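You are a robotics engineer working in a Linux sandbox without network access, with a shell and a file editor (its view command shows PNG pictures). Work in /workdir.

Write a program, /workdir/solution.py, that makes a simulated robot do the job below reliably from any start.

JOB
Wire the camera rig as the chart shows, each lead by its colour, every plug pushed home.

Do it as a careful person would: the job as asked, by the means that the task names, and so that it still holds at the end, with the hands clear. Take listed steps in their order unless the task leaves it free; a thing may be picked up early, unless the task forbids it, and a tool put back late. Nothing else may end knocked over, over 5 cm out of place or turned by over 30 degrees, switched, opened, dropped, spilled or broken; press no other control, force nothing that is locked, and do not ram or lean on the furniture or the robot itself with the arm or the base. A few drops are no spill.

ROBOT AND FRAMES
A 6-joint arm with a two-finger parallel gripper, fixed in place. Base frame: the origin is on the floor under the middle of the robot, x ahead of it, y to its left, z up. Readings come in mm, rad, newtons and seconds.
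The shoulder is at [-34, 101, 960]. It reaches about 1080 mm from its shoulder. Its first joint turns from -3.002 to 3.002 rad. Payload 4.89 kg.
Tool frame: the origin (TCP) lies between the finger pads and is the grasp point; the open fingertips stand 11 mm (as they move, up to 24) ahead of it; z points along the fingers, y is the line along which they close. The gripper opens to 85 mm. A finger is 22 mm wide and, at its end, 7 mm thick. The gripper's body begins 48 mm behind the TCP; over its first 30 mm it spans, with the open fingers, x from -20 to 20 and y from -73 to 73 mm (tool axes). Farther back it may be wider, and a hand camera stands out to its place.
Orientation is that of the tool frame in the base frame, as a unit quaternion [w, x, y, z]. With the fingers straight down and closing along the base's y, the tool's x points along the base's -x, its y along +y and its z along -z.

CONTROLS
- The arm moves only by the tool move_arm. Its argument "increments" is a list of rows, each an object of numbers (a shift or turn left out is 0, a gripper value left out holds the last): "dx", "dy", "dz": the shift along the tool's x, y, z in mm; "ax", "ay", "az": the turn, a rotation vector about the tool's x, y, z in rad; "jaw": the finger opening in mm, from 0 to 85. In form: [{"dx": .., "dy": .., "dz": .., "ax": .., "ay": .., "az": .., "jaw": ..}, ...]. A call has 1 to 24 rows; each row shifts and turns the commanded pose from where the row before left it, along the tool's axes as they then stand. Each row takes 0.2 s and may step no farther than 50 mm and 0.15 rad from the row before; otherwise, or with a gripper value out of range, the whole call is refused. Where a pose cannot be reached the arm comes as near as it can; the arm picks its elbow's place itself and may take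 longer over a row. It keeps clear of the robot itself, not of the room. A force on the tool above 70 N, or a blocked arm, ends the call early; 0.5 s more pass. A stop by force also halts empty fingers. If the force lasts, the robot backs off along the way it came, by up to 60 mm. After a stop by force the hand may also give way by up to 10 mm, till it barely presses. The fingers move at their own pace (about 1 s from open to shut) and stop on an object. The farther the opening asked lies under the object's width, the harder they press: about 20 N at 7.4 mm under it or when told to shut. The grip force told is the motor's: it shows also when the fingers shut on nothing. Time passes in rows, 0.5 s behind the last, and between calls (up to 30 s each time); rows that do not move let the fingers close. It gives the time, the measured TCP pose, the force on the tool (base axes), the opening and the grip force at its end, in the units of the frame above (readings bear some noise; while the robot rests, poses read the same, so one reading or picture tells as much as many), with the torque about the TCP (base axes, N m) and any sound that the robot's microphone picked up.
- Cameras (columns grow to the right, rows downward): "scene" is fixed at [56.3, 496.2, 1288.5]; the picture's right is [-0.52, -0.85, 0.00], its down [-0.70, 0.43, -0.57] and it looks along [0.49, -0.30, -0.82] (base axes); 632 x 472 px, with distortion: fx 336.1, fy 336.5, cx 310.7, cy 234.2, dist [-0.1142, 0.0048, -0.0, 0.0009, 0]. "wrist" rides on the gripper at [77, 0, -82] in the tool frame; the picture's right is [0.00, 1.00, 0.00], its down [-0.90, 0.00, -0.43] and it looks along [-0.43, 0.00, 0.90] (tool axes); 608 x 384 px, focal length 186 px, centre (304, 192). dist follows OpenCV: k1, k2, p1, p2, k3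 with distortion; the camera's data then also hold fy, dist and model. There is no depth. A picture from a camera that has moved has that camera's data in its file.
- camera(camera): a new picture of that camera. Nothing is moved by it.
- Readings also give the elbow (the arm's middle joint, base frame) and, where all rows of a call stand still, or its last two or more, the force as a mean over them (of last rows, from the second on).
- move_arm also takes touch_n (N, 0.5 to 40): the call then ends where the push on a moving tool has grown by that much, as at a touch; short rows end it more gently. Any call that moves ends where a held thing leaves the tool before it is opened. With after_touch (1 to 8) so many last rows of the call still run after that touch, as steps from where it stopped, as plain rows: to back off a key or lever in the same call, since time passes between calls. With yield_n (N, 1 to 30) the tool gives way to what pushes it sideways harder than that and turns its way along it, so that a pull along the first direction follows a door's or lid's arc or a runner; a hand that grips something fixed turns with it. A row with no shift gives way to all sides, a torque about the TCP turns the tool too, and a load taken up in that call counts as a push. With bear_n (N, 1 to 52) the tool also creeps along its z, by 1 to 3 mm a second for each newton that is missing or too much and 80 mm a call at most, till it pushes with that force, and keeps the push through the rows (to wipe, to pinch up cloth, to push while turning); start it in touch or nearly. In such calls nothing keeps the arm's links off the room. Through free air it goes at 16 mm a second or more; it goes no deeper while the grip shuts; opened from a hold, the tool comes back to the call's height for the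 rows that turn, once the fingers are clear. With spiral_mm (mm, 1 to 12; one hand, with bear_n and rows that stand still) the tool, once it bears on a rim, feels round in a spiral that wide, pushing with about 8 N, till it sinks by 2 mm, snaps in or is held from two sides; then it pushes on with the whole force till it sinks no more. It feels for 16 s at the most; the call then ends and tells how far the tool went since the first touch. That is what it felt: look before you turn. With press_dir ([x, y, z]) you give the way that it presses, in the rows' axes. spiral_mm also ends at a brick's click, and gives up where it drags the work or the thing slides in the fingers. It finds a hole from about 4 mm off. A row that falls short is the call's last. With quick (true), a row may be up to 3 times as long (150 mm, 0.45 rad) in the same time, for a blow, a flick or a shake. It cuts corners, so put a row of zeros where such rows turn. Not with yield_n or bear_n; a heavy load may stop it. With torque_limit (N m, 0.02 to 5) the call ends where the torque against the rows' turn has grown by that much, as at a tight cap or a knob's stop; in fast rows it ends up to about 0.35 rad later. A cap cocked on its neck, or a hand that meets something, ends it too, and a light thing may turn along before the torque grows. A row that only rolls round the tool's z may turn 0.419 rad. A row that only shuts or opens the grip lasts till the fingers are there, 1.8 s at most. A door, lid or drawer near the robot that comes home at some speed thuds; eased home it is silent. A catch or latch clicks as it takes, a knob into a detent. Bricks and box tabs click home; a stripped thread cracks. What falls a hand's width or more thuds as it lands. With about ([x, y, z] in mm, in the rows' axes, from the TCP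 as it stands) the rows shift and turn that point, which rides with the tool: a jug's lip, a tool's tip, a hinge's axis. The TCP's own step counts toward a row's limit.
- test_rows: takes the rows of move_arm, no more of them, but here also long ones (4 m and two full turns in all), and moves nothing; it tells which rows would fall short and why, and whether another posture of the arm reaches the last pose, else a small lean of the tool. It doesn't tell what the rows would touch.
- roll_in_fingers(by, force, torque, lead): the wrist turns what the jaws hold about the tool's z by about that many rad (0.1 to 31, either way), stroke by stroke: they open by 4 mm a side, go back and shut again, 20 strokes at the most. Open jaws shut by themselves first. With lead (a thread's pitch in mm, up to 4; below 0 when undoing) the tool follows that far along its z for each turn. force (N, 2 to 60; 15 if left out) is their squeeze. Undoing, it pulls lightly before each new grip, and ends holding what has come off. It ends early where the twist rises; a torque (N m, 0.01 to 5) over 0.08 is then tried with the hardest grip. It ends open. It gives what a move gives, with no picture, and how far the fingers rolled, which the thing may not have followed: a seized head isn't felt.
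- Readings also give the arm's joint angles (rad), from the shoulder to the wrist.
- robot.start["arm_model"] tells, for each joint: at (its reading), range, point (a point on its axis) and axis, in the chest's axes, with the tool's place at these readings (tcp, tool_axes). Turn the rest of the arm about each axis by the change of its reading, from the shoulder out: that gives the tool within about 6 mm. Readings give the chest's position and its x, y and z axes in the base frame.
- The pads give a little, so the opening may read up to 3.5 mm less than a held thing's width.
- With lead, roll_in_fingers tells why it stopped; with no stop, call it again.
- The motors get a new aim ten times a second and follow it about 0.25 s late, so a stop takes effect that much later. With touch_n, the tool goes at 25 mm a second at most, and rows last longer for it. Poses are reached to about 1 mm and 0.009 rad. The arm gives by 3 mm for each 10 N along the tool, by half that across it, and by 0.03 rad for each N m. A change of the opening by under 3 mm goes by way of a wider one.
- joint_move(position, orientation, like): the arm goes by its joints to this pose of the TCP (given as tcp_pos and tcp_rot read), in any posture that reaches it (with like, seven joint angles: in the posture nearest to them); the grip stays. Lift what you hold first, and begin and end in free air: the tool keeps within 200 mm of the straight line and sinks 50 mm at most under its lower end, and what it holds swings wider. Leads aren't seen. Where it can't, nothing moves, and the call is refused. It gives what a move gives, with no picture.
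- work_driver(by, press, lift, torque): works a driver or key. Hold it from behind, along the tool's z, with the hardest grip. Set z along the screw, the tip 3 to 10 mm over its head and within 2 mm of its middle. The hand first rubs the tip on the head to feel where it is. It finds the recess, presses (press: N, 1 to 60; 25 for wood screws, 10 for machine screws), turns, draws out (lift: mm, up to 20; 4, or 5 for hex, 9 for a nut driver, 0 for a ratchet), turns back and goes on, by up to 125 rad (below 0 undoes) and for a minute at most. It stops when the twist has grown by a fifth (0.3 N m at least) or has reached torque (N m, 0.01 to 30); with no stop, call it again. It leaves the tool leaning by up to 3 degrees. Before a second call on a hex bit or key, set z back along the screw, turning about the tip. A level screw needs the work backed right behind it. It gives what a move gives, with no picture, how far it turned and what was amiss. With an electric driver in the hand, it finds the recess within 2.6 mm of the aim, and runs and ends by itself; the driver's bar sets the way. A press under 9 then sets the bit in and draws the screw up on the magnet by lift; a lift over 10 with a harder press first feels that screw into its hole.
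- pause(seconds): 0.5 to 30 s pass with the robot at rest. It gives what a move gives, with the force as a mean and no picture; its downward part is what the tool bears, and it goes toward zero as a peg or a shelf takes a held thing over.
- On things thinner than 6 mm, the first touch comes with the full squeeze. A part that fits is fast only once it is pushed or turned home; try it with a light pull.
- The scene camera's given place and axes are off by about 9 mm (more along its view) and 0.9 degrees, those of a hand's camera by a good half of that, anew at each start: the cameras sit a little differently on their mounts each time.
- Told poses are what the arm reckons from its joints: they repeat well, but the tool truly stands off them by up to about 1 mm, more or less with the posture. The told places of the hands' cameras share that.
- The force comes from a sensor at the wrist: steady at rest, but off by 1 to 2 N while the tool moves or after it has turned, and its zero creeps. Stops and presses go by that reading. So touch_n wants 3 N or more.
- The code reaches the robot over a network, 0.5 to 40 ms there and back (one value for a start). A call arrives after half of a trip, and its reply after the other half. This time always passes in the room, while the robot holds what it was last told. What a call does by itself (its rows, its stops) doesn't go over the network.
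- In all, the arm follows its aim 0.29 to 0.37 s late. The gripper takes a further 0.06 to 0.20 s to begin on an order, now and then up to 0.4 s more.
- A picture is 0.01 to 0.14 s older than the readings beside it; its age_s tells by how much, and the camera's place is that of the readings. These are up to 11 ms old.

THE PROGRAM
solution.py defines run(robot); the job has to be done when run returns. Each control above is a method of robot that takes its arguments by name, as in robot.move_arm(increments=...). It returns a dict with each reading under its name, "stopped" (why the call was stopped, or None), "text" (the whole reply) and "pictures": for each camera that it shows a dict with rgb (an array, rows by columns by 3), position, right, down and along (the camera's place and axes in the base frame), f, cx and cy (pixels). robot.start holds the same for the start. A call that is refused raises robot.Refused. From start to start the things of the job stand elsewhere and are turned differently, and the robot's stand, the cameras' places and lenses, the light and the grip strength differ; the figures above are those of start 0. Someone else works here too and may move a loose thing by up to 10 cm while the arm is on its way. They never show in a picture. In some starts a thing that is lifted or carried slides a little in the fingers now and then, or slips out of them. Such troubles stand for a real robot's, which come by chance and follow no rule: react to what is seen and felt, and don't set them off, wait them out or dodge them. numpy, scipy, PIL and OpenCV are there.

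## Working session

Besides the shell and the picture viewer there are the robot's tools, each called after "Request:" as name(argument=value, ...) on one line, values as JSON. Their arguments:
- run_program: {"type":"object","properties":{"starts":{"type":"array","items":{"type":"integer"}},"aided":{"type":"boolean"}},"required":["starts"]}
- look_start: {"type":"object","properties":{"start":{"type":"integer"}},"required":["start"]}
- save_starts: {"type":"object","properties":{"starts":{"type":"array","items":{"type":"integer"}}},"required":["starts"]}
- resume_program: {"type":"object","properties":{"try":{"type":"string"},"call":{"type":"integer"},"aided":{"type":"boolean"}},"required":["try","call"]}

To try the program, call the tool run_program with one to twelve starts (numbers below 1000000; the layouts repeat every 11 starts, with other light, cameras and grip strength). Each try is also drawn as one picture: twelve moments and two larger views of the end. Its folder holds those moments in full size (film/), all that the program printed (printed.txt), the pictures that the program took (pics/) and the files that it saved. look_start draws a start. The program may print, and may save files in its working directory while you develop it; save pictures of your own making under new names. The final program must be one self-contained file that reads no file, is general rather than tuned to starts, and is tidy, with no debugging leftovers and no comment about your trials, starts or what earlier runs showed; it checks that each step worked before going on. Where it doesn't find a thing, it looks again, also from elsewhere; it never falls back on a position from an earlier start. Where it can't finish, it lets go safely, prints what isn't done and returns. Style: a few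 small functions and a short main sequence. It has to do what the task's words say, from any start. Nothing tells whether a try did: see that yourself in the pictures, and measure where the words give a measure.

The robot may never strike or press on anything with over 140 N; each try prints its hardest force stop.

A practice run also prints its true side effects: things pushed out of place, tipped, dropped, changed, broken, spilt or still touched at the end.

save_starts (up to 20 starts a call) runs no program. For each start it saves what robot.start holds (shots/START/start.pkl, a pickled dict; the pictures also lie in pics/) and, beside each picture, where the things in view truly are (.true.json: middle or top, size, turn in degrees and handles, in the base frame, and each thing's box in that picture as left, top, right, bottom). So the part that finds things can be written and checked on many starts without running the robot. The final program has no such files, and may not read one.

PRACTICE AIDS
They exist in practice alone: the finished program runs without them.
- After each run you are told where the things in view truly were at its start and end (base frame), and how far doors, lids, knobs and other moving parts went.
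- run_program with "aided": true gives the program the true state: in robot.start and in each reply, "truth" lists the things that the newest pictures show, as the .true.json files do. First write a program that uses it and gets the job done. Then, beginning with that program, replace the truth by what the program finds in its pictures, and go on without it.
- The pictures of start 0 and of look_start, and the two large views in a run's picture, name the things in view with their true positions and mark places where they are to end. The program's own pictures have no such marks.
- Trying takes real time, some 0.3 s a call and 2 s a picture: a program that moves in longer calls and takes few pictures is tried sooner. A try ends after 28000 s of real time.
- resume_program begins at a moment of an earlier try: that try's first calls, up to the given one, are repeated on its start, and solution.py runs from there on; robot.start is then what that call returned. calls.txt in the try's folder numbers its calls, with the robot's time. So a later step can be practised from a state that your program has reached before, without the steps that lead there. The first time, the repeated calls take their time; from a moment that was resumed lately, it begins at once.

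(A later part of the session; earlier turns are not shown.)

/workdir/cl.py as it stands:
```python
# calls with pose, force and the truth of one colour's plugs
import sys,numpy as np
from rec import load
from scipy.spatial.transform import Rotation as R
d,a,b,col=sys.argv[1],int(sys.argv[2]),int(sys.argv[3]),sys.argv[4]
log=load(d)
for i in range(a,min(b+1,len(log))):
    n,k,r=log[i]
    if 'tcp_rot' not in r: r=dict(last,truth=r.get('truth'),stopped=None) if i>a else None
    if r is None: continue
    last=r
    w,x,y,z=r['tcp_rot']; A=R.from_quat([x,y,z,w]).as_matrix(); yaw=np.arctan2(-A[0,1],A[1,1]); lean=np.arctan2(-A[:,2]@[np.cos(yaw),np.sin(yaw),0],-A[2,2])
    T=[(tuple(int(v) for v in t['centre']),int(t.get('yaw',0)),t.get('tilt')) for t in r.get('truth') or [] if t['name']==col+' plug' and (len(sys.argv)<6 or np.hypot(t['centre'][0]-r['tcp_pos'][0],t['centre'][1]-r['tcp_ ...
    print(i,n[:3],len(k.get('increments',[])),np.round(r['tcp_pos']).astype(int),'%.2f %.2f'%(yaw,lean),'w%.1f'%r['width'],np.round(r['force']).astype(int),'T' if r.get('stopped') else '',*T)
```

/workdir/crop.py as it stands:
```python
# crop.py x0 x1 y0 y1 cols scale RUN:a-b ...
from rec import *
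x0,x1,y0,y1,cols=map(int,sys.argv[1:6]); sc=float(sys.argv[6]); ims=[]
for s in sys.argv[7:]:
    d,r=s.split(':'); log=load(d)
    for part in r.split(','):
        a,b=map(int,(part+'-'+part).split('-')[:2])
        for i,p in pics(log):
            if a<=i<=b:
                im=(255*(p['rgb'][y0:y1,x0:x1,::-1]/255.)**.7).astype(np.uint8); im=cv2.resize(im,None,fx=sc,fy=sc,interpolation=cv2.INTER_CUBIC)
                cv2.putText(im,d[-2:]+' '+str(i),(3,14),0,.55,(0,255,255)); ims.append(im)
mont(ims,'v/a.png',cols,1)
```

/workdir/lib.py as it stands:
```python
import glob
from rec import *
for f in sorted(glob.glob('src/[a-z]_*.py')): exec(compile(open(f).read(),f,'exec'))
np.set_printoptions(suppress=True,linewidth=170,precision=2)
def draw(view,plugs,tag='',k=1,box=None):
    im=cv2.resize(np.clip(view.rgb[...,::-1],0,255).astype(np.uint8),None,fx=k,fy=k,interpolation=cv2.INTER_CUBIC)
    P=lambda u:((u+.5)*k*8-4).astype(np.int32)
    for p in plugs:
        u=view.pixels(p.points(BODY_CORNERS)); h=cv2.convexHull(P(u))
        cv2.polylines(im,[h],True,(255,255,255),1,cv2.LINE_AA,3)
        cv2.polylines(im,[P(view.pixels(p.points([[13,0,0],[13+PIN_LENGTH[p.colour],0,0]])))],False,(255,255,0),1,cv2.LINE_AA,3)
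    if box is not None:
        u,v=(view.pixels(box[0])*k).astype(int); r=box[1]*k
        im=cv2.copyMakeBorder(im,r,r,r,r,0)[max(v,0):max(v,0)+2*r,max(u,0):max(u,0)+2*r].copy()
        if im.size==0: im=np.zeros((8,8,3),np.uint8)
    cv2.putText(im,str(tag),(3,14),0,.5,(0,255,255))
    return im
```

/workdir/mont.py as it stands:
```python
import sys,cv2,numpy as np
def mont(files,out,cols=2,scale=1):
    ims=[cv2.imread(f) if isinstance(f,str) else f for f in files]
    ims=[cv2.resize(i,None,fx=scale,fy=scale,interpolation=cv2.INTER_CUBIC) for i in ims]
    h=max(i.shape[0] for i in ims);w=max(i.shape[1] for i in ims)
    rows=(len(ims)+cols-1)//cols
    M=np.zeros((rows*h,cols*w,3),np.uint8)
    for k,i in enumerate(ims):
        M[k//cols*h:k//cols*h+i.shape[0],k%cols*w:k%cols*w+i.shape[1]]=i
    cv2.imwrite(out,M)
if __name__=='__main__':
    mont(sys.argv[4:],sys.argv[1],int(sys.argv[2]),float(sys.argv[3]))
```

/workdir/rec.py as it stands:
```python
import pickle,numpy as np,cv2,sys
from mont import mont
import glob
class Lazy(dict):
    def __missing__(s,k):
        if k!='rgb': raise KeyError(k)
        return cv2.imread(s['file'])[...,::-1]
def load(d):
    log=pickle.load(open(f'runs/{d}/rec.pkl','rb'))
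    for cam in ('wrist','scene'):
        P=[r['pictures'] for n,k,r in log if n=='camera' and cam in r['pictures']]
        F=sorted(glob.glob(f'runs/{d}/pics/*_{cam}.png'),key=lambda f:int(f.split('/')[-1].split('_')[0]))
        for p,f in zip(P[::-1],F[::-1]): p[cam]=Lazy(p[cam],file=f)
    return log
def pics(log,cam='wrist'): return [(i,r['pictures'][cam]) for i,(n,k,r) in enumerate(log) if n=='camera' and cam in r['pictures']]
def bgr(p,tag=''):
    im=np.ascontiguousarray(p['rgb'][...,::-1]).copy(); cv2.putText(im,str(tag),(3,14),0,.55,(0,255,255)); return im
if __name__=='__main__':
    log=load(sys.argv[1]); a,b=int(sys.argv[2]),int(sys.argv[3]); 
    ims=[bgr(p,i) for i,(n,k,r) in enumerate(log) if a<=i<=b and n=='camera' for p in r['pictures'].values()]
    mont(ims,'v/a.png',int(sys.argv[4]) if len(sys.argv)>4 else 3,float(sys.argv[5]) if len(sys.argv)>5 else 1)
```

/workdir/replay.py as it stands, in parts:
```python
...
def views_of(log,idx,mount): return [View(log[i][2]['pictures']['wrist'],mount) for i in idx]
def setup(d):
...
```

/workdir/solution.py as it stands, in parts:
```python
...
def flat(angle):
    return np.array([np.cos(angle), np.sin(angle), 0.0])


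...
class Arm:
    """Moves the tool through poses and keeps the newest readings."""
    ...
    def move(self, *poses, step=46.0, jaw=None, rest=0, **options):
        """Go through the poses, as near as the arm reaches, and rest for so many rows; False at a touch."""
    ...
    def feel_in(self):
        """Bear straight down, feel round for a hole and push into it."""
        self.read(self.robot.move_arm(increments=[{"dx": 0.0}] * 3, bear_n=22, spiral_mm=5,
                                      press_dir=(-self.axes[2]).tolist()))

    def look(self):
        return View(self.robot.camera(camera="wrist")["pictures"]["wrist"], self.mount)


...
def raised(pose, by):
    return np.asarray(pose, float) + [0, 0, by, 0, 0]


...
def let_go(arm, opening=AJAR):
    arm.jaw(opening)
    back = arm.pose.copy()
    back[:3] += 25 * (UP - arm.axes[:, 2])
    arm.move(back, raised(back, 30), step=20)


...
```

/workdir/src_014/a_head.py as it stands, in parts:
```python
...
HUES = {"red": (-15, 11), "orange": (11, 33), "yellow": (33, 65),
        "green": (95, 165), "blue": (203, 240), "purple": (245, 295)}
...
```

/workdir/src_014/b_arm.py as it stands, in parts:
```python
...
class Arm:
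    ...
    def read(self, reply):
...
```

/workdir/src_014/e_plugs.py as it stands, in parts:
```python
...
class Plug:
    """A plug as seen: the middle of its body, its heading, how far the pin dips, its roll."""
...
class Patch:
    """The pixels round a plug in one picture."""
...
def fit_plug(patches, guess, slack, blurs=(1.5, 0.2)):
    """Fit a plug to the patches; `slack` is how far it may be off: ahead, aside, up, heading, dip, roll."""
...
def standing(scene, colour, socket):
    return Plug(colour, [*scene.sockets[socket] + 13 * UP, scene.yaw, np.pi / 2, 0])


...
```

```bash
cd /workdir && python cl.py 015_start24 444 460 yellow 80; python cl.py 015_start24 533 547 yellow 80;  python cl.py 015_start28 160 200 red 80;
```

```text
444 mov 11 [ 712  336 1086] 1.50 -0.56 w14.0 [5 5 3]  ((713, 354, 1062), 85, 6)
445 mov 17 [760 137 880] 1.89 -0.65 w14.0 [4 4 3]  ((753, 157, 859), 107, 0)
446 cam 0 [760 137 880] 1.89 -0.65 w14.0 [4 4 3]  ((753, 157, 859), 107, 0)
447 mov 2 [759 137 863] 1.89 -0.65 w14.0 [5 4 3]  ((753, 156, 841), 107, 0)
448 mov 3 [759 136 851] 1.89 -0.65 w14.0 [0 0 1]  ((752, 156, 830), 107, 0)
449 mov 3 [760 133 836] 1.92 -0.71 w14.0 [-2  0  9]  ((752, 154, 818), 110, 4)
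450 mov 1 [760 133 836] 1.92 -0.71 w17.9 [0 0 0]  ((752, 155, 818), 110, 0)
451 mov 1 [761 134 837] 1.92 -0.71 w17.9 [0 0 0]  ((752, 155, 818), 110, 0)
452 mov 1 [761 134 837] 1.92 -0.71 w14.0 [0 0 0]  ((752, 155, 818), 111, 1)
453 mov 3 [760 132 834] 1.94 -0.80 w14.0 [1 1 3] T ((752, 154, 818), 112, 1)
454 mov 1 [760 132 833] 1.94 -0.80 w17.9 [0 0 0]  ((752, 155, 818), 111, 1)
455 mov 1 [761 132 837] 1.94 -0.79 w17.9 [1 1 0]  ((752, 155, 818), 111, 1)
456 mov 1 [761 132 838] 1.94 -0.79 w14.0 [2 1 0]  ((752, 155, 818), 111, 1)
457 mov 3 [762 130 832] 1.93 -0.93 w14.0 [0 1 3] T ((752, 155, 818), 111, 1)
458 mov 14 [759 137 913] 1.89 -0.65 w14.0 [0 1 0]  ((752, 157, 893), 109, 14)
459 mov 4 [759 138 889] 1.89 -0.66 w14.0 [0 0 1]  ((752, 158, 869), 109, 14)
460 cam 0 [759 138 889] 1.89 -0.66 w14.0 [0 0 1]  ((752, 158, 869), 109, 14)
533 mov 14 [753 140 911] 1.90 -0.71 w14.0 [0 0 0]  ((746, 158, 896), 18, 15)
534 mov 4 [757 141 890] 1.90 -0.71 w14.0 [ 0 -1  1]  ((750, 160, 874), 18, 15)
535 cam 0 [757 141 890] 1.90 -0.71 w14.0 [ 0 -1  1]  ((750, 160, 874), 18, 15)
536 mov 2 [756 141 872] 1.90 -0.71 w14.0 [0 0 1]  ((749, 160, 856), 18, 15)
537 mov 3 [756 140 860] 1.90 -0.71 w14.0 [0 0 0]  ((749, 159, 844), 18, 15)
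538 mov 3 [756 140 836] 1.91 -0.78 w14.0 [0 0 0] T ((749, 159, 822), 18, 10)
539 mov 1 [756 140 836] 1.91 -0.78 w17.9 [0 0 0]  ((750, 154, 822), 17, 2)
540 mov 1 [756 140 840] 1.91 -0.77 w17.9 [0 0 0]  ((750, 155, 822), 17, 2)
541 mov 1 [756 140 840] 1.91 -0.77 w14.0 [-2  0 -1]  ((750, 155, 822), 20, 2)
542 mov 3 [753 139 832] 1.83 -0.87 w14.0 [0 0 1] T ((749, 155, 817), 16, 3)
543 cam 0 [753 139 832] 1.83 -0.87 w14.0 [0 0 1]  ((749, 155, 817), 16, 3)
544 mov 1 [753 139 831] 1.84 -0.87 w22.8 [1 1 0]  ((750, 155, 817), 15, 2)
545 mov 5 [757 121 903] 1.84 -0.87 w22.8 [ 0  1 -1]  ((750, 155, 818), 17, 1)
546 cam 0 [757 121 903] 1.84 -0.87 w22.8 [ 0  1 -1]  ((750, 155, 818), 17, 1)
547 mov 21 [691 371 970] 0.00 0.15 w22.8 [-4 -3 -2]  ((665, 341, 747), -7, 90)
160 mov 1 [523 352 767] -0.82 0.80 w13.9 [-1 -1  0] 
161 cam 0 [523 352 767] -0.82 0.80 w13.9 [-1 -1  0] 
162 mov 1 [523 352 767] -0.82 0.80 w24.8 [-1 -1  0] 
163 mov 2 [524 350 767] -0.82 0.79 w24.8 [0 0 1] T
164 mov 1 [523 350 767] -0.82 0.80 w24.8 [0 0 0] 
165 mov 1 [523 350 768] -0.82 0.80 w13.9 [0 1 1] 
166 cam 0 [523 350 768] -0.82 0.80 w13.9 [0 1 1] 
167 mov 24 [511 219 974] -0.01 -0.32 w13.9 [-1  1 -1] 
168 mov 12 [ 550   42 1070] 0.15 -0.55 w13.9 [-2  1 -1] 
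169 cam 0 [ 550   42 1070] 0.15 -0.55 w13.9 [-2  1 -1] 
170 mov 24 [528 -25 846] 1.24 -0.77 w13.9 [-4  1 -3] 
171 cam 0 [528 -25 846] 1.24 -0.77 w13.9 [-4  1 -3] 
172 mov 2 [527 -26 829] 1.24 -0.78 w13.9 [-3  0 -3] 
173 mov 4 [527 -26 816] 1.24 -0.77 w13.9 [1 0 0] 
174 mov 3 [526 -27 808] 1.24 -0.81 w13.9 [0 0 1] T
175 mov 7 [528 -25 880] 1.24 -0.77 w13.9 [ 0  1 -2] 
176 mov 5 [527 -26 847] 1.24 -0.77 w13.9 [0 1 0] 
177 cam 0 [527 -26 847] 1.24 -0.77 w13.9 [0 1 0] 
178 mov 2 [527 -26 829] 1.24 -0.77 w13.9 [0 1 0] 
179 mov 3 [528 -26 817] 1.24 -0.77 w13.9 [ 0 -1  0] 
180 mov 3 [527 -27 809] 1.26 -0.80 w13.9 [1 0 0] T
181 mov 7 [527 -25 879] 1.24 -0.77 w13.9 [0 0 0] 
182 mov 5 [528 -26 847] 1.24 -0.77 w13.9 [ 0 -1  0] 
183 cam 0 [528 -26 847] 1.24 -0.77 w13.9 [ 0 -1  0] 
184 mov 2 [528 -26 828] 1.24 -0.77 w13.9 [ 0  0 -1] 
185 mov 3 [528 -25 817] 1.24 -0.77 w13.9 [0 0 1] 
186 mov 3 [527 -27 809] 1.25 -0.80 w13.9 [0 0 2] T
187 mov 7 [528 -25 879] 1.24 -0.78 w13.9 [0 0 0] 
188 mov 2 [527 -25 940] 1.24 -0.77 w13.9 [ 1 -1  0] 
189 mov 24 [583 -90 940] 1.57 0.80 w13.9 [1 2 1] 
190 mov 8 [ 582 -118  778] 1.57 0.79 w13.9 [1 3 1] 
191 mov 3 [ 582 -120  768] 1.57 0.80 w13.9 [ 0 -1  1] 
192 mov 1 [ 582 -120  768] 1.57 0.80 w31.7 [ 0 -1  0] 
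193 mov 5 [ 582 -101  840] 1.57 0.80 w31.7 [ 0 -1 -1] 
194 mov 19 [ 601 -181  970] 0.00 0.15 w22.8 [ 2 -2  2] 
195 mov 2 [ 602 -180  970] 0.00 0.15 w85.1 [ 1 -3  2] 
196 cam 0 [ 602 -180  970] 0.00 0.15 w85.1 [ 1 -3  2] 
197 mov 5 [ 601 -180  970] 0.00 -0.35 w85.1 [ 1 -3  1] 
198 cam 0 [ 601 -180  970] 0.00 -0.35 w85.1 [ 1 -3  1] 
199 mov 8 [601 120 970] -0.00 0.00 w85.1 [ 1 -3  1] 
200 cam 0 [601 120 970] -0.00 0.00 w85.1 [ 1 -3  1] 
```

```bash
cd /workdir && sed -n '/^\[143\]/,/^\[269\]/p' runs/015_start28/log.txt | cut -c1-150; python crop.py 204 404 100 290 5 1.9 015_start28:145-184,206-256
```

```text
[143] 248s [1, 9, 10]
   r78 o13 o13 y11 y-1 b40 b40 p19 p7
   seen red [561.8 379.8 746.6 133.1   1.3  -0.8] m0.176 1.00
   lean None
   crowd 0.00 0.00
   shift (False, [510.0, 365.0], 133, 0.8)
   again [-0.4  0.1  0. ] 1.00
   again [-0.4 -2.2  0. ] 1.00
   [156] STOP stopped in row 3: the force on the tool changed by as much as was asked; the commanded pose now lies on the ro
   again [-7.9 -1.4  0. ] 1.00
   [163] STOP stopped in row 2: the force on the tool changed by as much as was asked; the commanded pose now lies on the ro
   again [-1.2  0.3  0. ] 1.00
   square True
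   in 5 yaw 1.18 None depth 6.4 sank 3.8 [-1.3 -1.6] 13.9
   square True
   in 5 yaw 1.18 None depth 6.2 sank 3.8 [-0.5 -1.7] 13.9
   square True
   in 5 yaw 1.18 None depth 6.2 sank 3.8 [-0.6 -1.4] 13.9
[205] 375s [1, 9, 10]
   r79 r44 o13 o13 y11 y-1 b40 b40 p19 p8
   seen red [ 584.9 -120.5  753.6 -101.7   31.5   -7.7] m0.215 1.00
   lean False
   crowd 0.00 0.00
   shift (False, [558.0, -151.0], -102, 0.8)
   again [ 0.2 -0.4  0.1] 1.00
   again [-0.2  0.4 -0.1] 1.00
   [218] STOP stopped in row 3: the force on the tool changed by as much as was asked; the commanded pose now lies on the ro
   again [-9.6  0.5  0. ] 1.00
   again [-3.6  1.1  0. ] 1.00
   square False
   in 5 yaw -1.18 None depth 6.7 sank 5.2 [-5.9  6.3] 13.9
   in 5 yaw -1.18 None depth 9.7 sank 4.8 [-6.2  7.3] 13.9
   in 5 yaw -1.18 None depth 12.8 sank 2.6 [-8.3  9.3] 19.1
   square False
   in 5 yaw -1.18 None depth 18.1 sank 7.6 [-1.7  1.6] 19.1
   in 5 yaw -1.18 snap depth 18.9 sank 4.3 [-1.5  2.1] 13.9
[269] 518s [1, 5, 9, 10]
```

View /workdir/v/a.png

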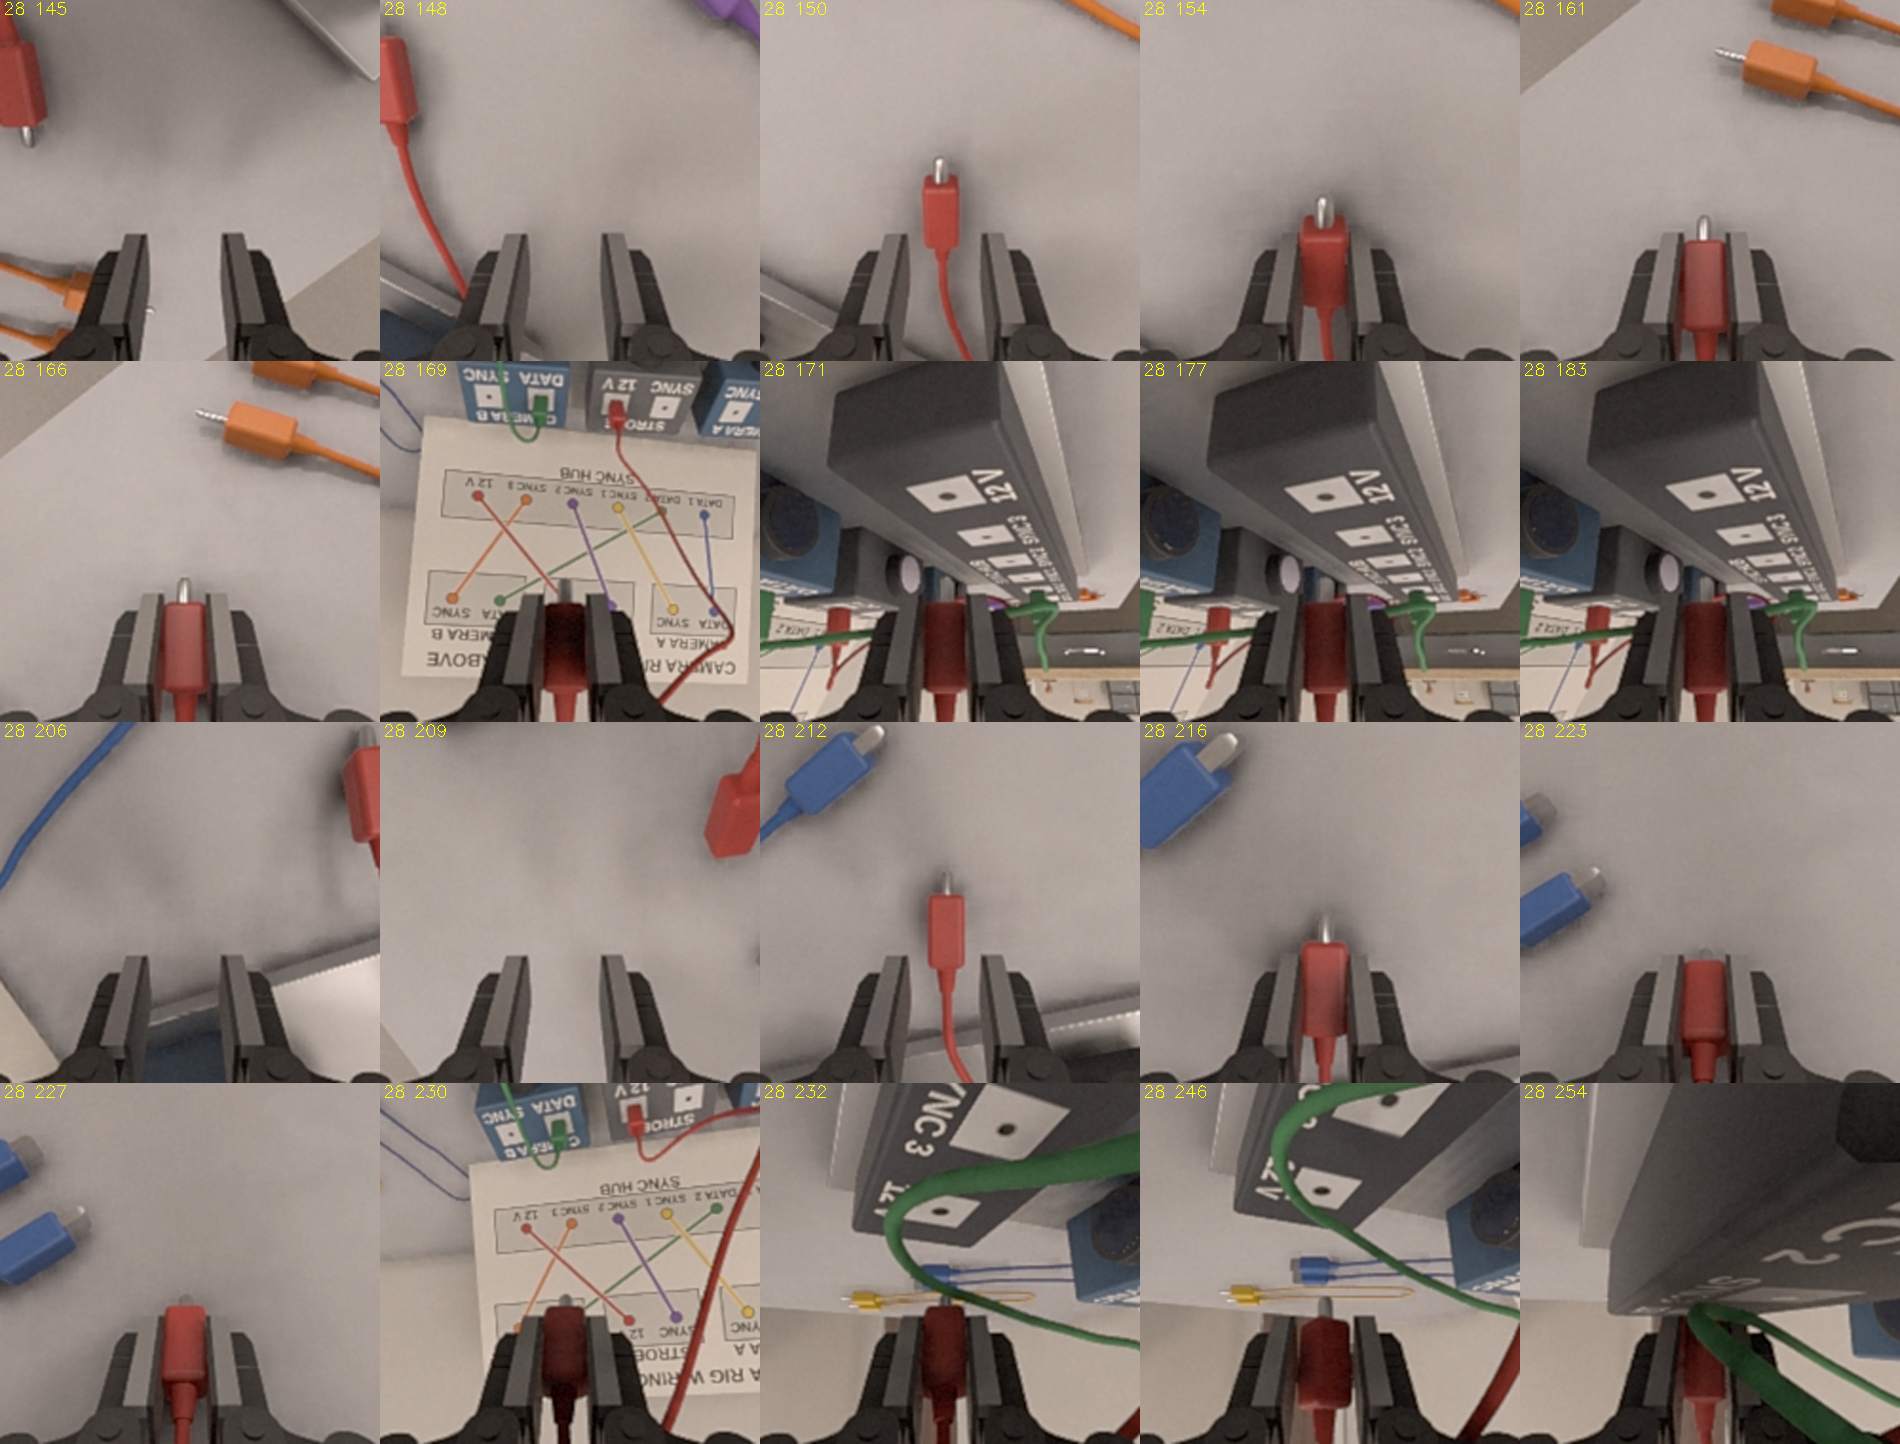

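```bash
cd /workdir && cat replay.py; cat ed.py; python - <<'E'
from rec import *
log=load('015_start24')
r=log[546][2]
for t in r['truth']:
    if 'plug' in t['name']: print(t)
E
```

```text
# rebuilds scene + views from a recorded run
from lib import *
import re
def views_of(log,idx,mount): return [View(log[i][2]['pictures']['wrist'],mount) for i in idx]
def setup(d):
    log=load(d); P=[i for i,p in pics(log)]
    t=open(f'runs/{d}/log.txt').read()
    steps=[int(m) for m in re.findall(r'^\[(\d+)\]',t,re.M)]
    import io,contextlib
    v=views_of(log,P[:6],np.zeros(6))
    with contextlib.redirect_stdout(io.StringIO()):
        rig,mount=fit_rig_and_mount(v,guess_rig(v[0]),np.zeros(6))
    v=views_of(log,P[:11],mount); scene=Scene(rig,v)
    scene.wiring={'blue':(6,0),'yellow':(7,2),'purple':(8,3),'red':(9,5),'green':(10,1),'orange':(11,4)}
    return log,P,steps,mount,scene
def ortho(scene,views,res=1.0,z=3):
    xs=scene.front+np.arange(470,-10,-res); ys=scene.middle+np.arange(560,-560,-res)
    g=np.stack(np.broadcast_arrays(xs[:,None],ys[None],scene.table+z),-1)
    out=np.zeros(g.shape,np.float32); best=np.full(g.shape[:2],1e9)
    for v in views:
        px=v.pixels(g).astype(np.float32); im=cv2.remap(v.rgb*scene.gain,px,None,cv2.INTER_CUBIC)
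        ok=(px[...,0]>0)&(px[...,0]<607)&(px[...,1]>0)&(px[...,1]<383)&(cv2.remap(cv2.erode(v.rgb.max(2),np.ones((5,5))),px,None,1)>0)
        c=np.abs(g[...,1]-v.place[1])+.01*np.abs(px[...,1]-120)+(px[...,1]>235)*150
        u=ok&(c<best); out[u]=im[u]; best[u]=c[u]
    return np.clip(out[...,::-1]*1.25,0,255).astype(np.uint8)
if __name__=='__main__':
    ims=[]
    for a in sys.argv[1:]:
        d,sel=a.split(':',1); log,P,steps,mount,scene=setup(d)
        for s in eval('steps[%s]'%sel) if ':' in sel else [steps[int(k)] for k in sel.split(',')]:
            v=views_of(log,[i for i in P if i<s][-5:],mount); im=ortho(scene,v,1.4); cv2.putText(im,d+' '+str(s),(3,14),0,.55,(0,255,255)); ims.append(im)
    mont(ims,'v/a.png',2,1)
def sub(f,a,b,n=1):
    s=open('src/'+f).read(); assert s.count(a)==n,(f,a,s.count(a)); open('src/'+f,'w').write(s.replace(a,b))
def span(f,a,b,new):
    s=open('src/'+f).read(); i=s.index(a); j=s.index(b,i+1); open('src/'+f,'w').write(s[:i]+new+s[j:])
{'name': 'blue plug', 'centre': [753.0, 201.0, 820.0], 'size': [14.0, 14.0, 46.0], 'yaw': 86.0, 'tilt': 7, 'foot_top_z': [796.0, 844.0]}
{'name': 'blue plug', 'centre': [622.0, 194.0, 798.0], 'size': [14.0, 14.0, 46.0], 'yaw': -95.0, 'tilt': 3, 'foot_top_z': [775.0, 822.0]}
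{'name': 'green plug', 'centre': [737.0, -32.0, 818.0], 'size': [14.0, 14.0, 46.0], 'yaw': -96.0, 'tilt': 0, 'foot_top_z': [795.0, 841.0]}
{'name': 'green plug', 'centre': [619.0, 145.0, 798.0], 'size': [14.0, 14.0, 46.0], 'yaw': -96.0, 'tilt': 0, 'foot_top_z': [775.0, 821.0]}
{'name': 'yellow plug', 'centre': [665.0, 341.0, 747.0], 'size': [14.0, 14.0, 51.0], 'yaw': -7.0, 'tilt': 90, 'foot_top_z': [740.0, 754.0]}
{'name': 'yellow plug', 'centre': [750.0, 155.0, 818.0], 'size': [14.0, 14.0, 51.0], 'yaw': 17.0, 'tilt': 1, 'foot_top_z': [793.0, 844.0]}
{'name': 'purple plug', 'centre': [745.0, 85.0, 816.0], 'size': [14.0, 14.0, 51.0], 'yaw': -114.0, 'tilt': 1, 'foot_top_z': [790.0, 842.0]}
{'name': 'purple plug', 'centre': [612.0, 46.0, 796.0], 'size': [14.0, 14.0, 51.0], 'yaw': -1.0, 'tilt': 0, 'foot_top_z': [770.0, 821.0]}
{'name': 'orange plug', 'centre': [733.0, -80.0, 816.0], 'size': [14.0, 14.0, 51.0], 'yaw': 17.0, 'tilt': 0, 'foot_top_z': [790.0, 841.0]}
{'name': 'orange plug', 'centre': [608.0, -4.0, 796.0], 'size': [14.0, 14.0, 51.0], 'yaw': 173.0, 'tilt': 0, 'foot_top_z': [770.0, 821.0]}
```

```bash
cd /workdir && cat lib.py; cat > t18.py <<'E'
from replay import *
for d in sys.argv[1:]:
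    try: log,P,steps,mount,scene=setup(d)
    except Exception as e: print(d,e); continue
    t=open(f'runs/{d}/log.txt').read()
    socks=[(int(a),float(b)) for a,b in re.findall(r'in (\d+) yaw (\S+) snap',t)]
    snaps=[i for i,(n,k,r) in enumerate(log) if 'snap' in str(r.get('heard'))]
    out=[]
    for (s,yaw),i in zip(socks,snaps):
        col=[c for c in HUES if s in scene.wiring[c]][0]
        j=[p for p in P if p>i][1]
        v=views_of(log,[j],mount)[0]
        g=standing(scene,col,s); g=Plug(col,g.state+[0,0,0,yaw,0,0])
        p=fit_plug([Patch(scene,v,col,g.place,30)],g,[0,0,3,0.3,0,0])
        q=fit_plug([Patch(scene,v,col,g.place,30)],g,[1,1,3,0.3,0.05,0])
        out.append('%s%d:%.1f/%.1f(%.2f)'%(col[0],s,p.place[2]-g.place[2],q.place[2]-g.place[2],p.misfit))
    print(d,*out)
E
python t18.py 015_start22 015_start24 015_start25 015_start27 015_start28 015_start31
```

```text
import glob
from rec import *
for f in sorted(glob.glob('src/[a-z]_*.py')): exec(compile(open(f).read(),f,'exec'))
np.set_printoptions(suppress=True,linewidth=170,precision=2)
def draw(view,plugs,tag='',k=1,box=None):
    im=cv2.resize(np.clip(view.rgb[...,::-1],0,255).astype(np.uint8),None,fx=k,fy=k,interpolation=cv2.INTER_CUBIC)
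    P=lambda u:((u+.5)*k*8-4).astype(np.int32)
    for p in plugs:
        u=view.pixels(p.points(BODY_CORNERS)); h=cv2.convexHull(P(u))
        cv2.polylines(im,[h],True,(255,255,255),1,cv2.LINE_AA,3)
        cv2.polylines(im,[P(view.pixels(p.points([[13,0,0],[13+PIN_LENGTH[p.colour],0,0]])))],False,(255,255,0),1,cv2.LINE_AA,3)
    if box is not None:
        u,v=(view.pixels(box[0])*k).astype(int); r=box[1]*k
        im=cv2.copyMakeBorder(im,r,r,r,r,0)[max(v,0):max(v,0)+2*r,max(u,0):max(u,0)+2*r].copy()
        if im.size==0: im=np.zeros((8,8,3),np.uint8)
    cv2.putText(im,str(tag),(3,14),0,.5,(0,255,255))
    return im
015_start22 b6:2.0/0.8(0.13) b0:2.8/3.0(0.40) r9:1.5/1.2(0.08) r5:1.8/1.7(0.05) p8:1.4/1.4(0.07) p3:2.5/2.6(0.07) y7:1.4/1.0(0.09) y2:3.1/2.8(0.14) g10:2.3/1.5(0.06) g1:2.5/3.2(0.11) o11:2.1/1.9(0.08) o4:2.2/2.5(0.06)
015_start24 b6:1.4/1.4(0.31) b0:2.5/2.8(0.49) g10:0.8/0.2(0.10) g1:1.8/1.8(0.08) r9:0.6/0.5(0.11) r5:2.1/2.6(0.32) o11:1.8/1.8(0.21) o4:1.2/1.4(0.07) p8:1.3/1.0(0.12) p3:1.4/1.6(0.07) y7:3.3/3.1(0.34) y2:0.7/1.0(0.11)
015_start25 b6:2.0/1.3(0.24) b0:1.6/1.2(0.06) r9:1.4/1.4(0.23) r5:2.9/4.0(0.12) y7:1.3/0.9(0.12) y2:2.1/2.2(0.39) p8:2.4/2.1(0.24) p3:2.2/2.0(0.06) o11:1.6/1.5(0.21) o4:1.9/2.0(0.07) b6:2.0/1.3(0.33) b0:3.0/3.1(0.49)
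015_start27 b6:1.4/0.7(0.13) b0:2.1/1.7(0.09) r9:1.4/0.9(0.11) r5:1.0/0.8(0.08) g10:0.6/0.2(0.20) g1:1.7/1.6(0.21) o11:1.4/1.3(0.08) o4:1.8/1.8(0.05) y7:0.9/0.9(0.08) y2:1.6/1.8(0.25) b0:3.0/3.2(0.12) p8:3.6/3.4(0.14) p3:2.4/2.6(0.09)
015_start28 g10:0.7/-0.1(0.15) g1:1.8/1.1(0.10) r9:0.9/0.3(0.08) r5:1.5/1.1(0.09) b6:1.2/0.8(0.64) b0:1.7/1.7(0.09) p8:1.2/1.0(0.29) p3:1.5/1.6(0.11) o11:1.6/1.4(0.15) o4:2.0/1.9(0.06) y7:1.0/0.7(0.09) y2:1.5/-1.7(0.77)
015_start31 b6:2.0/0.8(0.14) b0:2.7/3.2(0.58) o11:1.2/0.8(0.10) o4:2.1/2.2(0.08) r9:1.6/1.8(0.08) r5:2.7/3.1(0.44) g10:0.3/0.0(0.07) g1:1.7/1.8(0.08) y7:1.1/1.0(0.08) y2:1.8/2.0(0.07) p8:1.2/0.5(0.09) p3:2.1/2.2(0.08)
```

```bash
cd /workdir && cat > exp.py <<'E'


def run(robot):
    np.set_printoptions(suppress=True, precision=1, linewidth=200)
    arm = Arm(robot)
    pose = raised(arm.pose, -32)
    arm.look()
    arm.move(raised(pose, 14), step=15)
    arm.move(raised(pose, 2), step=4, touch_n=6)
    arm.look()
    ring = [raised(pose, 2.5) + [*14 * flat(a), 0, 0] for a in np.arange(13) * np.pi / 6]
    print(arm.move(*ring, raised(pose, 2), step=8, touch_n=6), arm.reply["clock"])
    arm.look()
    arm.feel_in()
    print(arm.reply.get("heard"), arm.place - pose[:3], arm.reply.get("the tool went since the first touch"))
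    arm.look()
    let_go(arm)
    arm.look()
E
cat src/[a-z]_*.py exp.py > solution.py; sed -n 440,450p runs/015_start24/calls.txt | cut -c1-150
```

```text
440 772.8 s move_arm
441 778.2 s move_arm
442 780.5 s move_arm
443 780.5 s camera
444 783.4 s move_arm
445 787.4 s move_arm
446 787.4 s camera
447 788.5 s move_arm
448 789.8 s move_arm
449 808.0 s move_arm
450 809.9 s move_arm
```

Request:
resume_program(try="015_start24", call=445, aided=true)

```text
start 24: the program ran to its end; ended at 804 s after 11 calls; force stops 0; side effects: none; picture: runs/016_start24/film.png
truly, at the start (base frame, mm): blue lead middle [834.0, -260.0, 743.0]; blue plug middle [715.0, -285.0, 747.0], turned 10.0 degrees; blue plug middle [713.0, -245.0, 747.0], turned -50.0 degrees; green lead middle [742.0, 310.0, 743.0]; green plug middle [623.0, 286.0, 747.0], turned 101.0 degrees; green plug middle [621.0, 326.0, 747.0], turned 174.0 degrees; yellow lead middle [696.0, -427.0, 743.0]; yellow plug middle [576.0, -395.0, 747.0], turned -44.0 degrees; yellow plug middle [592.0, -358.0, 747.0], turned -55.0 degrees; purple lead middle [698.0, 427.0, 743.0]; purple plug middle [580.0, 466.0, 747.0], turned -46.0 degrees; purple plug middle [599.0, 502.0, 747.0], turned 170.0 degrees; orange lead middle [777.0, 452.0, 745.0]; orange plug middle [691.0, 362.0, 747.0], turned 34.0 degrees; orange plug middle [666.0, 395.0, 747.0], turned 38.0 degrees; red lead middle [851.0, -183.0, 743.0]
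truly, at the end (base frame, mm): blue lead middle [704.0, 133.0, 840.0]; blue plug middle [755.0, 201.0, 820.0], turned 86.0 degrees; blue plug middle [625.0, 195.0, 798.0], turned -94.0 degrees; green lead middle [656.0, 33.0, 823.0]; green plug middle [738.0, -33.0, 818.0], turned -96.0 degrees; green plug middle [621.0, 146.0, 798.0], turned -96.0 degrees; yellow lead middle [706.0, 259.0, 792.0]; yellow plug middle [723.0, 432.0, 747.0], turned -6.0 degrees; yellow plug middle [752.0, 155.0, 816.0], turned 109.0 degrees; purple lead middle [728.0, 89.0, 827.0]; purple plug middle [747.0, 85.0, 816.0], turned -116.0 degrees; purple plug middle [613.0, 46.0, 796.0], turned -4.0 degrees; orange lead middle [690.0, -85.0, 824.0]; orange plug middle [734.0, -80.0, 816.0], turned 17.0 degrees; orange plug middle [609.0, -4.0, 796.0], turned 175.0 degrees; red lead middle [683.0, -35.0, 820.0]
True 795.2
snap [ -0.6  -2.6 -12.5] [-0.7, -2.5, -14.4]
```

```bash
cd /workdir && python cl.py 014_start16 338 352 green 80; python cl.py 014_start20 160 175 orange 80; python cl.py 014_start16 490 500 red 80;
```

```text
339 mov 9 [697  47 873] 1.65 -0.77 w13.9 [ 2 -4  3]  ((695, 67, 858), -85, 1)
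340 cam 0 [697  47 873] 1.65 -0.77 w13.9 [ 2 -4  3]  ((695, 67, 858), -85, 1)
341 mov 2 [696  48 854] 1.65 -0.77 w13.9 [ 2 -3  4]  ((694, 67, 839), -85, 1)
342 mov 3 [697  47 842] 1.65 -0.77 w13.9 [0 0 0]  ((695, 67, 827), -85, 1)
343 mov 3 [696  45 833] 1.67 -0.87 w13.9 [0 0 2] T ((694, 66, 820), -84, 5)
344 mov 1 [696  45 833] 1.67 -0.87 w22.8 [-1  0  0]  ((693, 65, 820), -84, 8)
345 mov 5 [698  26 903] 1.67 -0.87 w22.8 [ 0  0 -1]  ((693, 65, 820), -84, 9)
346 mov 20 [ 634 -149  970] 0.01 0.15 w22.8 [ 1  3 -2] 
347 mov 2 [ 634 -149  970] 0.00 0.15 w84.8 [ 1  3 -2] 
348 cam 0 [ 634 -149  970] 0.00 0.15 w84.8 [ 1  3 -2] 
349 mov 5 [ 633 -149  970] -0.00 -0.34 w84.8 [ 2  1 -3] 
350 cam 0 [ 633 -149  970] -0.00 -0.34 w84.8 [ 2  1 -3] 
351 mov 8 [632 150 970] 0.00 0.00 w84.8 [ 1  2 -2] 
352 cam 0 [632 150 970] 0.00 0.00 w84.8 [ 1  2 -2] 
160 mov 3 [738 -91 857] 1.91 -0.53 w14.0 [0 0 1]  ((733, -76, 829), -71, 4)
161 mov 3 [740 -92 846] 1.92 -0.53 w14.0 [0 1 0] T ((735, -77, 818), -70, 4)
162 mov 1 [740 -92 846] 1.92 -0.53 w17.1 [ 0  0 -1]  ((734, -76, 818), -70, 1)
163 mov 1 [740 -92 850] 1.92 -0.53 w17.1 [ 0  0 -1]  ((734, -76, 818), -70, 1)
164 mov 1 [740 -92 850] 1.92 -0.53 w14.0 [ 1  0 -1]  ((734, -76, 818), -70, 1)
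165 mov 3 [743 -91 845] 1.97 -0.54 w14.3 [-7  1  8]  ((736, -75, 818), -65, 4)
166 mov 1 [744 -90 845] 1.97 -0.54 w18.5 [0 0 0]  ((735, -75, 818), -66, 3)
167 mov 1 [745 -91 846] 1.97 -0.53 w18.9 [-2  0 -1]  ((735, -75, 818), -64, 3)
168 mov 1 [745 -92 846] 1.97 -0.53 w14.7 [-4 -2 -1]  ((736, -75, 818), -63, 6)
169 mov 3 [744 -92 842] 2.03 -0.58 w14.0 [-1  0  1] T ((735, -75, 818), -63, 3)
170 mov 1 [745 -92 841] 2.03 -0.58 w23.1 [ 0 -1  0]  ((735, -75, 818), -63, 3)
171 mov 5 [ 750 -104  918] 2.03 -0.58 w23.1 [0 0 0]  ((735, -75, 818), -63, 3)
172 mov 21 [ 685 -227  970] 0.00 0.14 w23.1 [-3  1 -4] 
173 mov 2 [ 686 -228  970] 0.00 0.14 w85.0 [-3  1 -4] 
174 cam 0 [ 686 -228  970] 0.00 0.14 w85.0 [-3  1 -4] 
175 mov 5 [ 684 -226  970] -0.00 -0.36 w85.0 [-2  0 -3] 
490 mov 11 [639 154 990] -1.50 -0.55 w13.9 [ 1 -4 -7] 
491 cam 0 [639 154 990] -1.50 -0.55 w13.9 [ 1 -4 -7] 
492 mov 24 [660 136 935] -0.19 -0.70 w13.9 [ 0 -4 -6] 
493 mov 15 [672 128 875] 0.47 -0.77 w13.9 [-1 -5 -4] 
494 cam 0 [672 128 875] 0.47 -0.77 w13.9 [-1 -5 -4] 
495 mov 2 [671 128 857] 0.47 -0.77 w13.9 [ 0 -5 -4] 
496 mov 4 [672 127 845] 0.47 -0.77 w13.9 [0 0 1] 
497 mov 3 [667 126 834] 0.48 -0.86 w13.9 [1 0 1] T
498 mov 1 [667 126 834] 0.48 -0.86 w17.7 [0 0 0] 
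499 mov 1 [667 126 837] 0.48 -0.86 w17.7 [ 0  0 -1] 
500 mov 1 [667 126 837] 0.48 -0.86 w13.9 [ 0 -1 -1] 
```

Request:
resume_program(try="014_start16", call=339, aided=true)

```text
start 16: the program ran to its end; ended at 640 s after 11 calls; force stops 0; side effects: none; picture: runs/017_start16/film.png
truly, at the start (base frame, mm): blue lead middle [809.0, -195.0, 743.0]; blue plug middle [688.0, -185.0, 747.0], turned -30.0 degrees; blue plug middle [698.0, -146.0, 747.0], turned -67.0 degrees; green lead middle [821.0, 408.0, 743.0]; green plug middle [699.0, 388.0, 747.0], turned 172.0 degrees; green plug middle [703.0, 429.0, 747.0], turned 3.0 degrees; yellow lead middle [669.0, -239.0, 743.0]; yellow plug middle [562.0, -294.0, 747.0], turned -5.0 degrees; yellow plug middle [545.0, -258.0, 747.0], turned -140.0 degrees; purple lead middle [633.0, 403.0, 743.0]; purple plug middle [509.0, 414.0, 747.0], turned 174.0 degrees; purple plug middle [520.0, 452.0, 747.0], turned -26.0 degrees; orange lead middle [705.0, 558.0, 743.0]; orange plug middle [611.0, 477.0, 747.0], turned 11.0 degrees; orange plug middle [590.0, 511.0, 747.0], turned 0.0 degrees; red lead middle [695.0, -57.0, 743.0]
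truly, at the end (base frame, mm): blue lead middle [628.0, 246.0, 807.0]; blue plug middle [676.0, 303.0, 818.0], turned 95.0 degrees; blue plug middle [548.0, 276.0, 798.0], turned -86.0 degrees; green lead middle [662.0, 157.0, 850.0]; green plug middle [694.0, 67.0, 818.0], turned -84.0 degrees; green plug middle [551.0, 226.0, 798.0], turned 94.0 degrees; yellow lead middle [669.0, -239.0, 743.0]; yellow plug middle [562.0, -294.0, 747.0], turned -5.0 degrees; yellow plug middle [545.0, -258.0, 747.0], turned -140.0 degrees; purple lead middle [660.0, 108.0, 824.0]; purple plug middle [685.0, 185.0, 816.0], turned -20.0 degrees; purple plug middle [559.0, 126.0, 796.0], turned -17.0 degrees; orange lead middle [706.0, 558.0, 743.0]; orange plug middle [611.0, 477.0, 747.0], turned 8.0 degrees; orange plug middle [590.0, 511.0, 747.0], turned 17.0 degrees; red lead middle [695.0, -57.0, 743.0]
True 633.0
snap [-0.8 -0.8 -8.7] [0.1, -1.1, -7.3]
```

Request:
resume_program(try="014_start20", call=157, aided=true)

```text
start 20: the program ran to its end; ended at 306 s after 11 calls; force stops 0; side effects: none; picture: runs/018_start20/film.png
truly, at the start (base frame, mm): blue lead middle [673.0, -245.0, 743.0]; blue plug middle [559.0, -267.0, 747.0], turned -82.0 degrees; blue plug middle [550.0, -228.0, 747.0], turned 177.0 degrees; green lead middle [768.0, 304.0, 743.0]; green plug middle [649.0, 277.0, 747.0], turned 72.0 degrees; green plug middle [647.0, 317.0, 747.0], turned 14.0 degrees; yellow lead middle [869.0, -331.0, 743.0]; yellow plug middle [755.0, -379.0, 747.0], turned -7.0 degrees; yellow plug middle [745.0, -340.0, 747.0], turned -17.0 degrees; purple lead middle [752.0, 578.0, 743.0]; purple plug middle [658.0, 497.0, 747.0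], turned -12.0 degrees; purple plug middle [637.0, 531.0, 747.0], turned -28.0 degrees; orange lead middle [673.0, 358.0, 743.0]; orange plug middle [550.0, 343.0, 747.0], turned -22.0 degrees; orange plug middle [551.0, 383.0, 747.0], turned -33.0 degrees; red lead middle [852.0, -203.0, 743.0]
truly, at the end (base frame, mm): blue lead middle [673.0, -245.0, 743.0]; blue plug middle [559.0, -267.0, 747.0], turned -82.0 degrees; blue plug middle [550.0, -228.0, 747.0], turned 177.0 degrees; green lead middle [721.0, 79.0, 822.0]; green plug middle [736.0, -28.0, 818.0], turned 88.0 degrees; green plug middle [615.0, 147.0, 798.0], turned 85.0 degrees; yellow lead middle [869.0, -331.0, 743.0]; yellow plug middle [755.0, -379.0, 747.0], turned -7.0 degrees; yellow plug middle [745.0, -340.0, 747.0], turned -17.0 degrees; purple lead middle [752.0, 578.0, 743.0]; purple plug middle [658.0, 497.0, 747.0], turned -12.0 degrees; purple plug middle [637.0, 531.0, 747.0], turned -28.0 degrees; orange lead middle [726.0, -51.0, 831.0]; orange plug middle [734.0, -76.0, 820.0], turned -68.0 degrees; orange plug middle [608.0, -3.0, 796.0], turned 24.0 degrees; red lead middle [852.0, -203.0, 743.0]
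False 298.2
None [ 3.5 -2.  -9.8] [0.0, -0.7, -7.9]
```

```bash
cd /workdir && ls runs/018_start20 runs/018_start20/pics | head -30; tail -14 runs/018_start20/calls.txt; python - <<'E'
import cv2,glob,numpy as np
from mont import mont
ims=[]
for d in ('018_start20','017_start16','016_start24'):
    F=sorted(glob.glob(f'runs/{d}/pics/*_wrist.png'),key=lambda f:int(f.split('/')[-1].split('_')[0]))[-5:]
    for f in F:
        im=cv2.imread(f)[90:270,214:394]; im=cv2.resize((255*(im/255.)**.7).astype(np.uint8),None,fx=2.1,fy=2.1,interpolation=cv2.INTER_CUBIC); ims.append(im)
mont(ims,'v/a.png',5,1)
E
```

```text
runs/018_start20:
calls.txt
film
film.png
pics
printed.txt
solution.py

runs/018_start20/pics:
188_wrist.json
188_wrist.png
192_wrist.json
192_wrist.png
194_wrist.json
194_wrist.png
196_wrist.json
196_wrist.png
199_wrist.json
199_wrist.png
155 292.0 s move_arm
156 292.0 s camera
157 294.9 s move_arm
158 294.9 s camera
159 295.9 s move_arm
160 297.1 s move_arm
161 297.1 s camera
162 298.2 s move_arm
163 298.2 s camera
164 302.8 s move_arm
165 302.8 s camera
166 304.0 s move_arm
167 305.6 s move_arm
168 305.6 s camera
```

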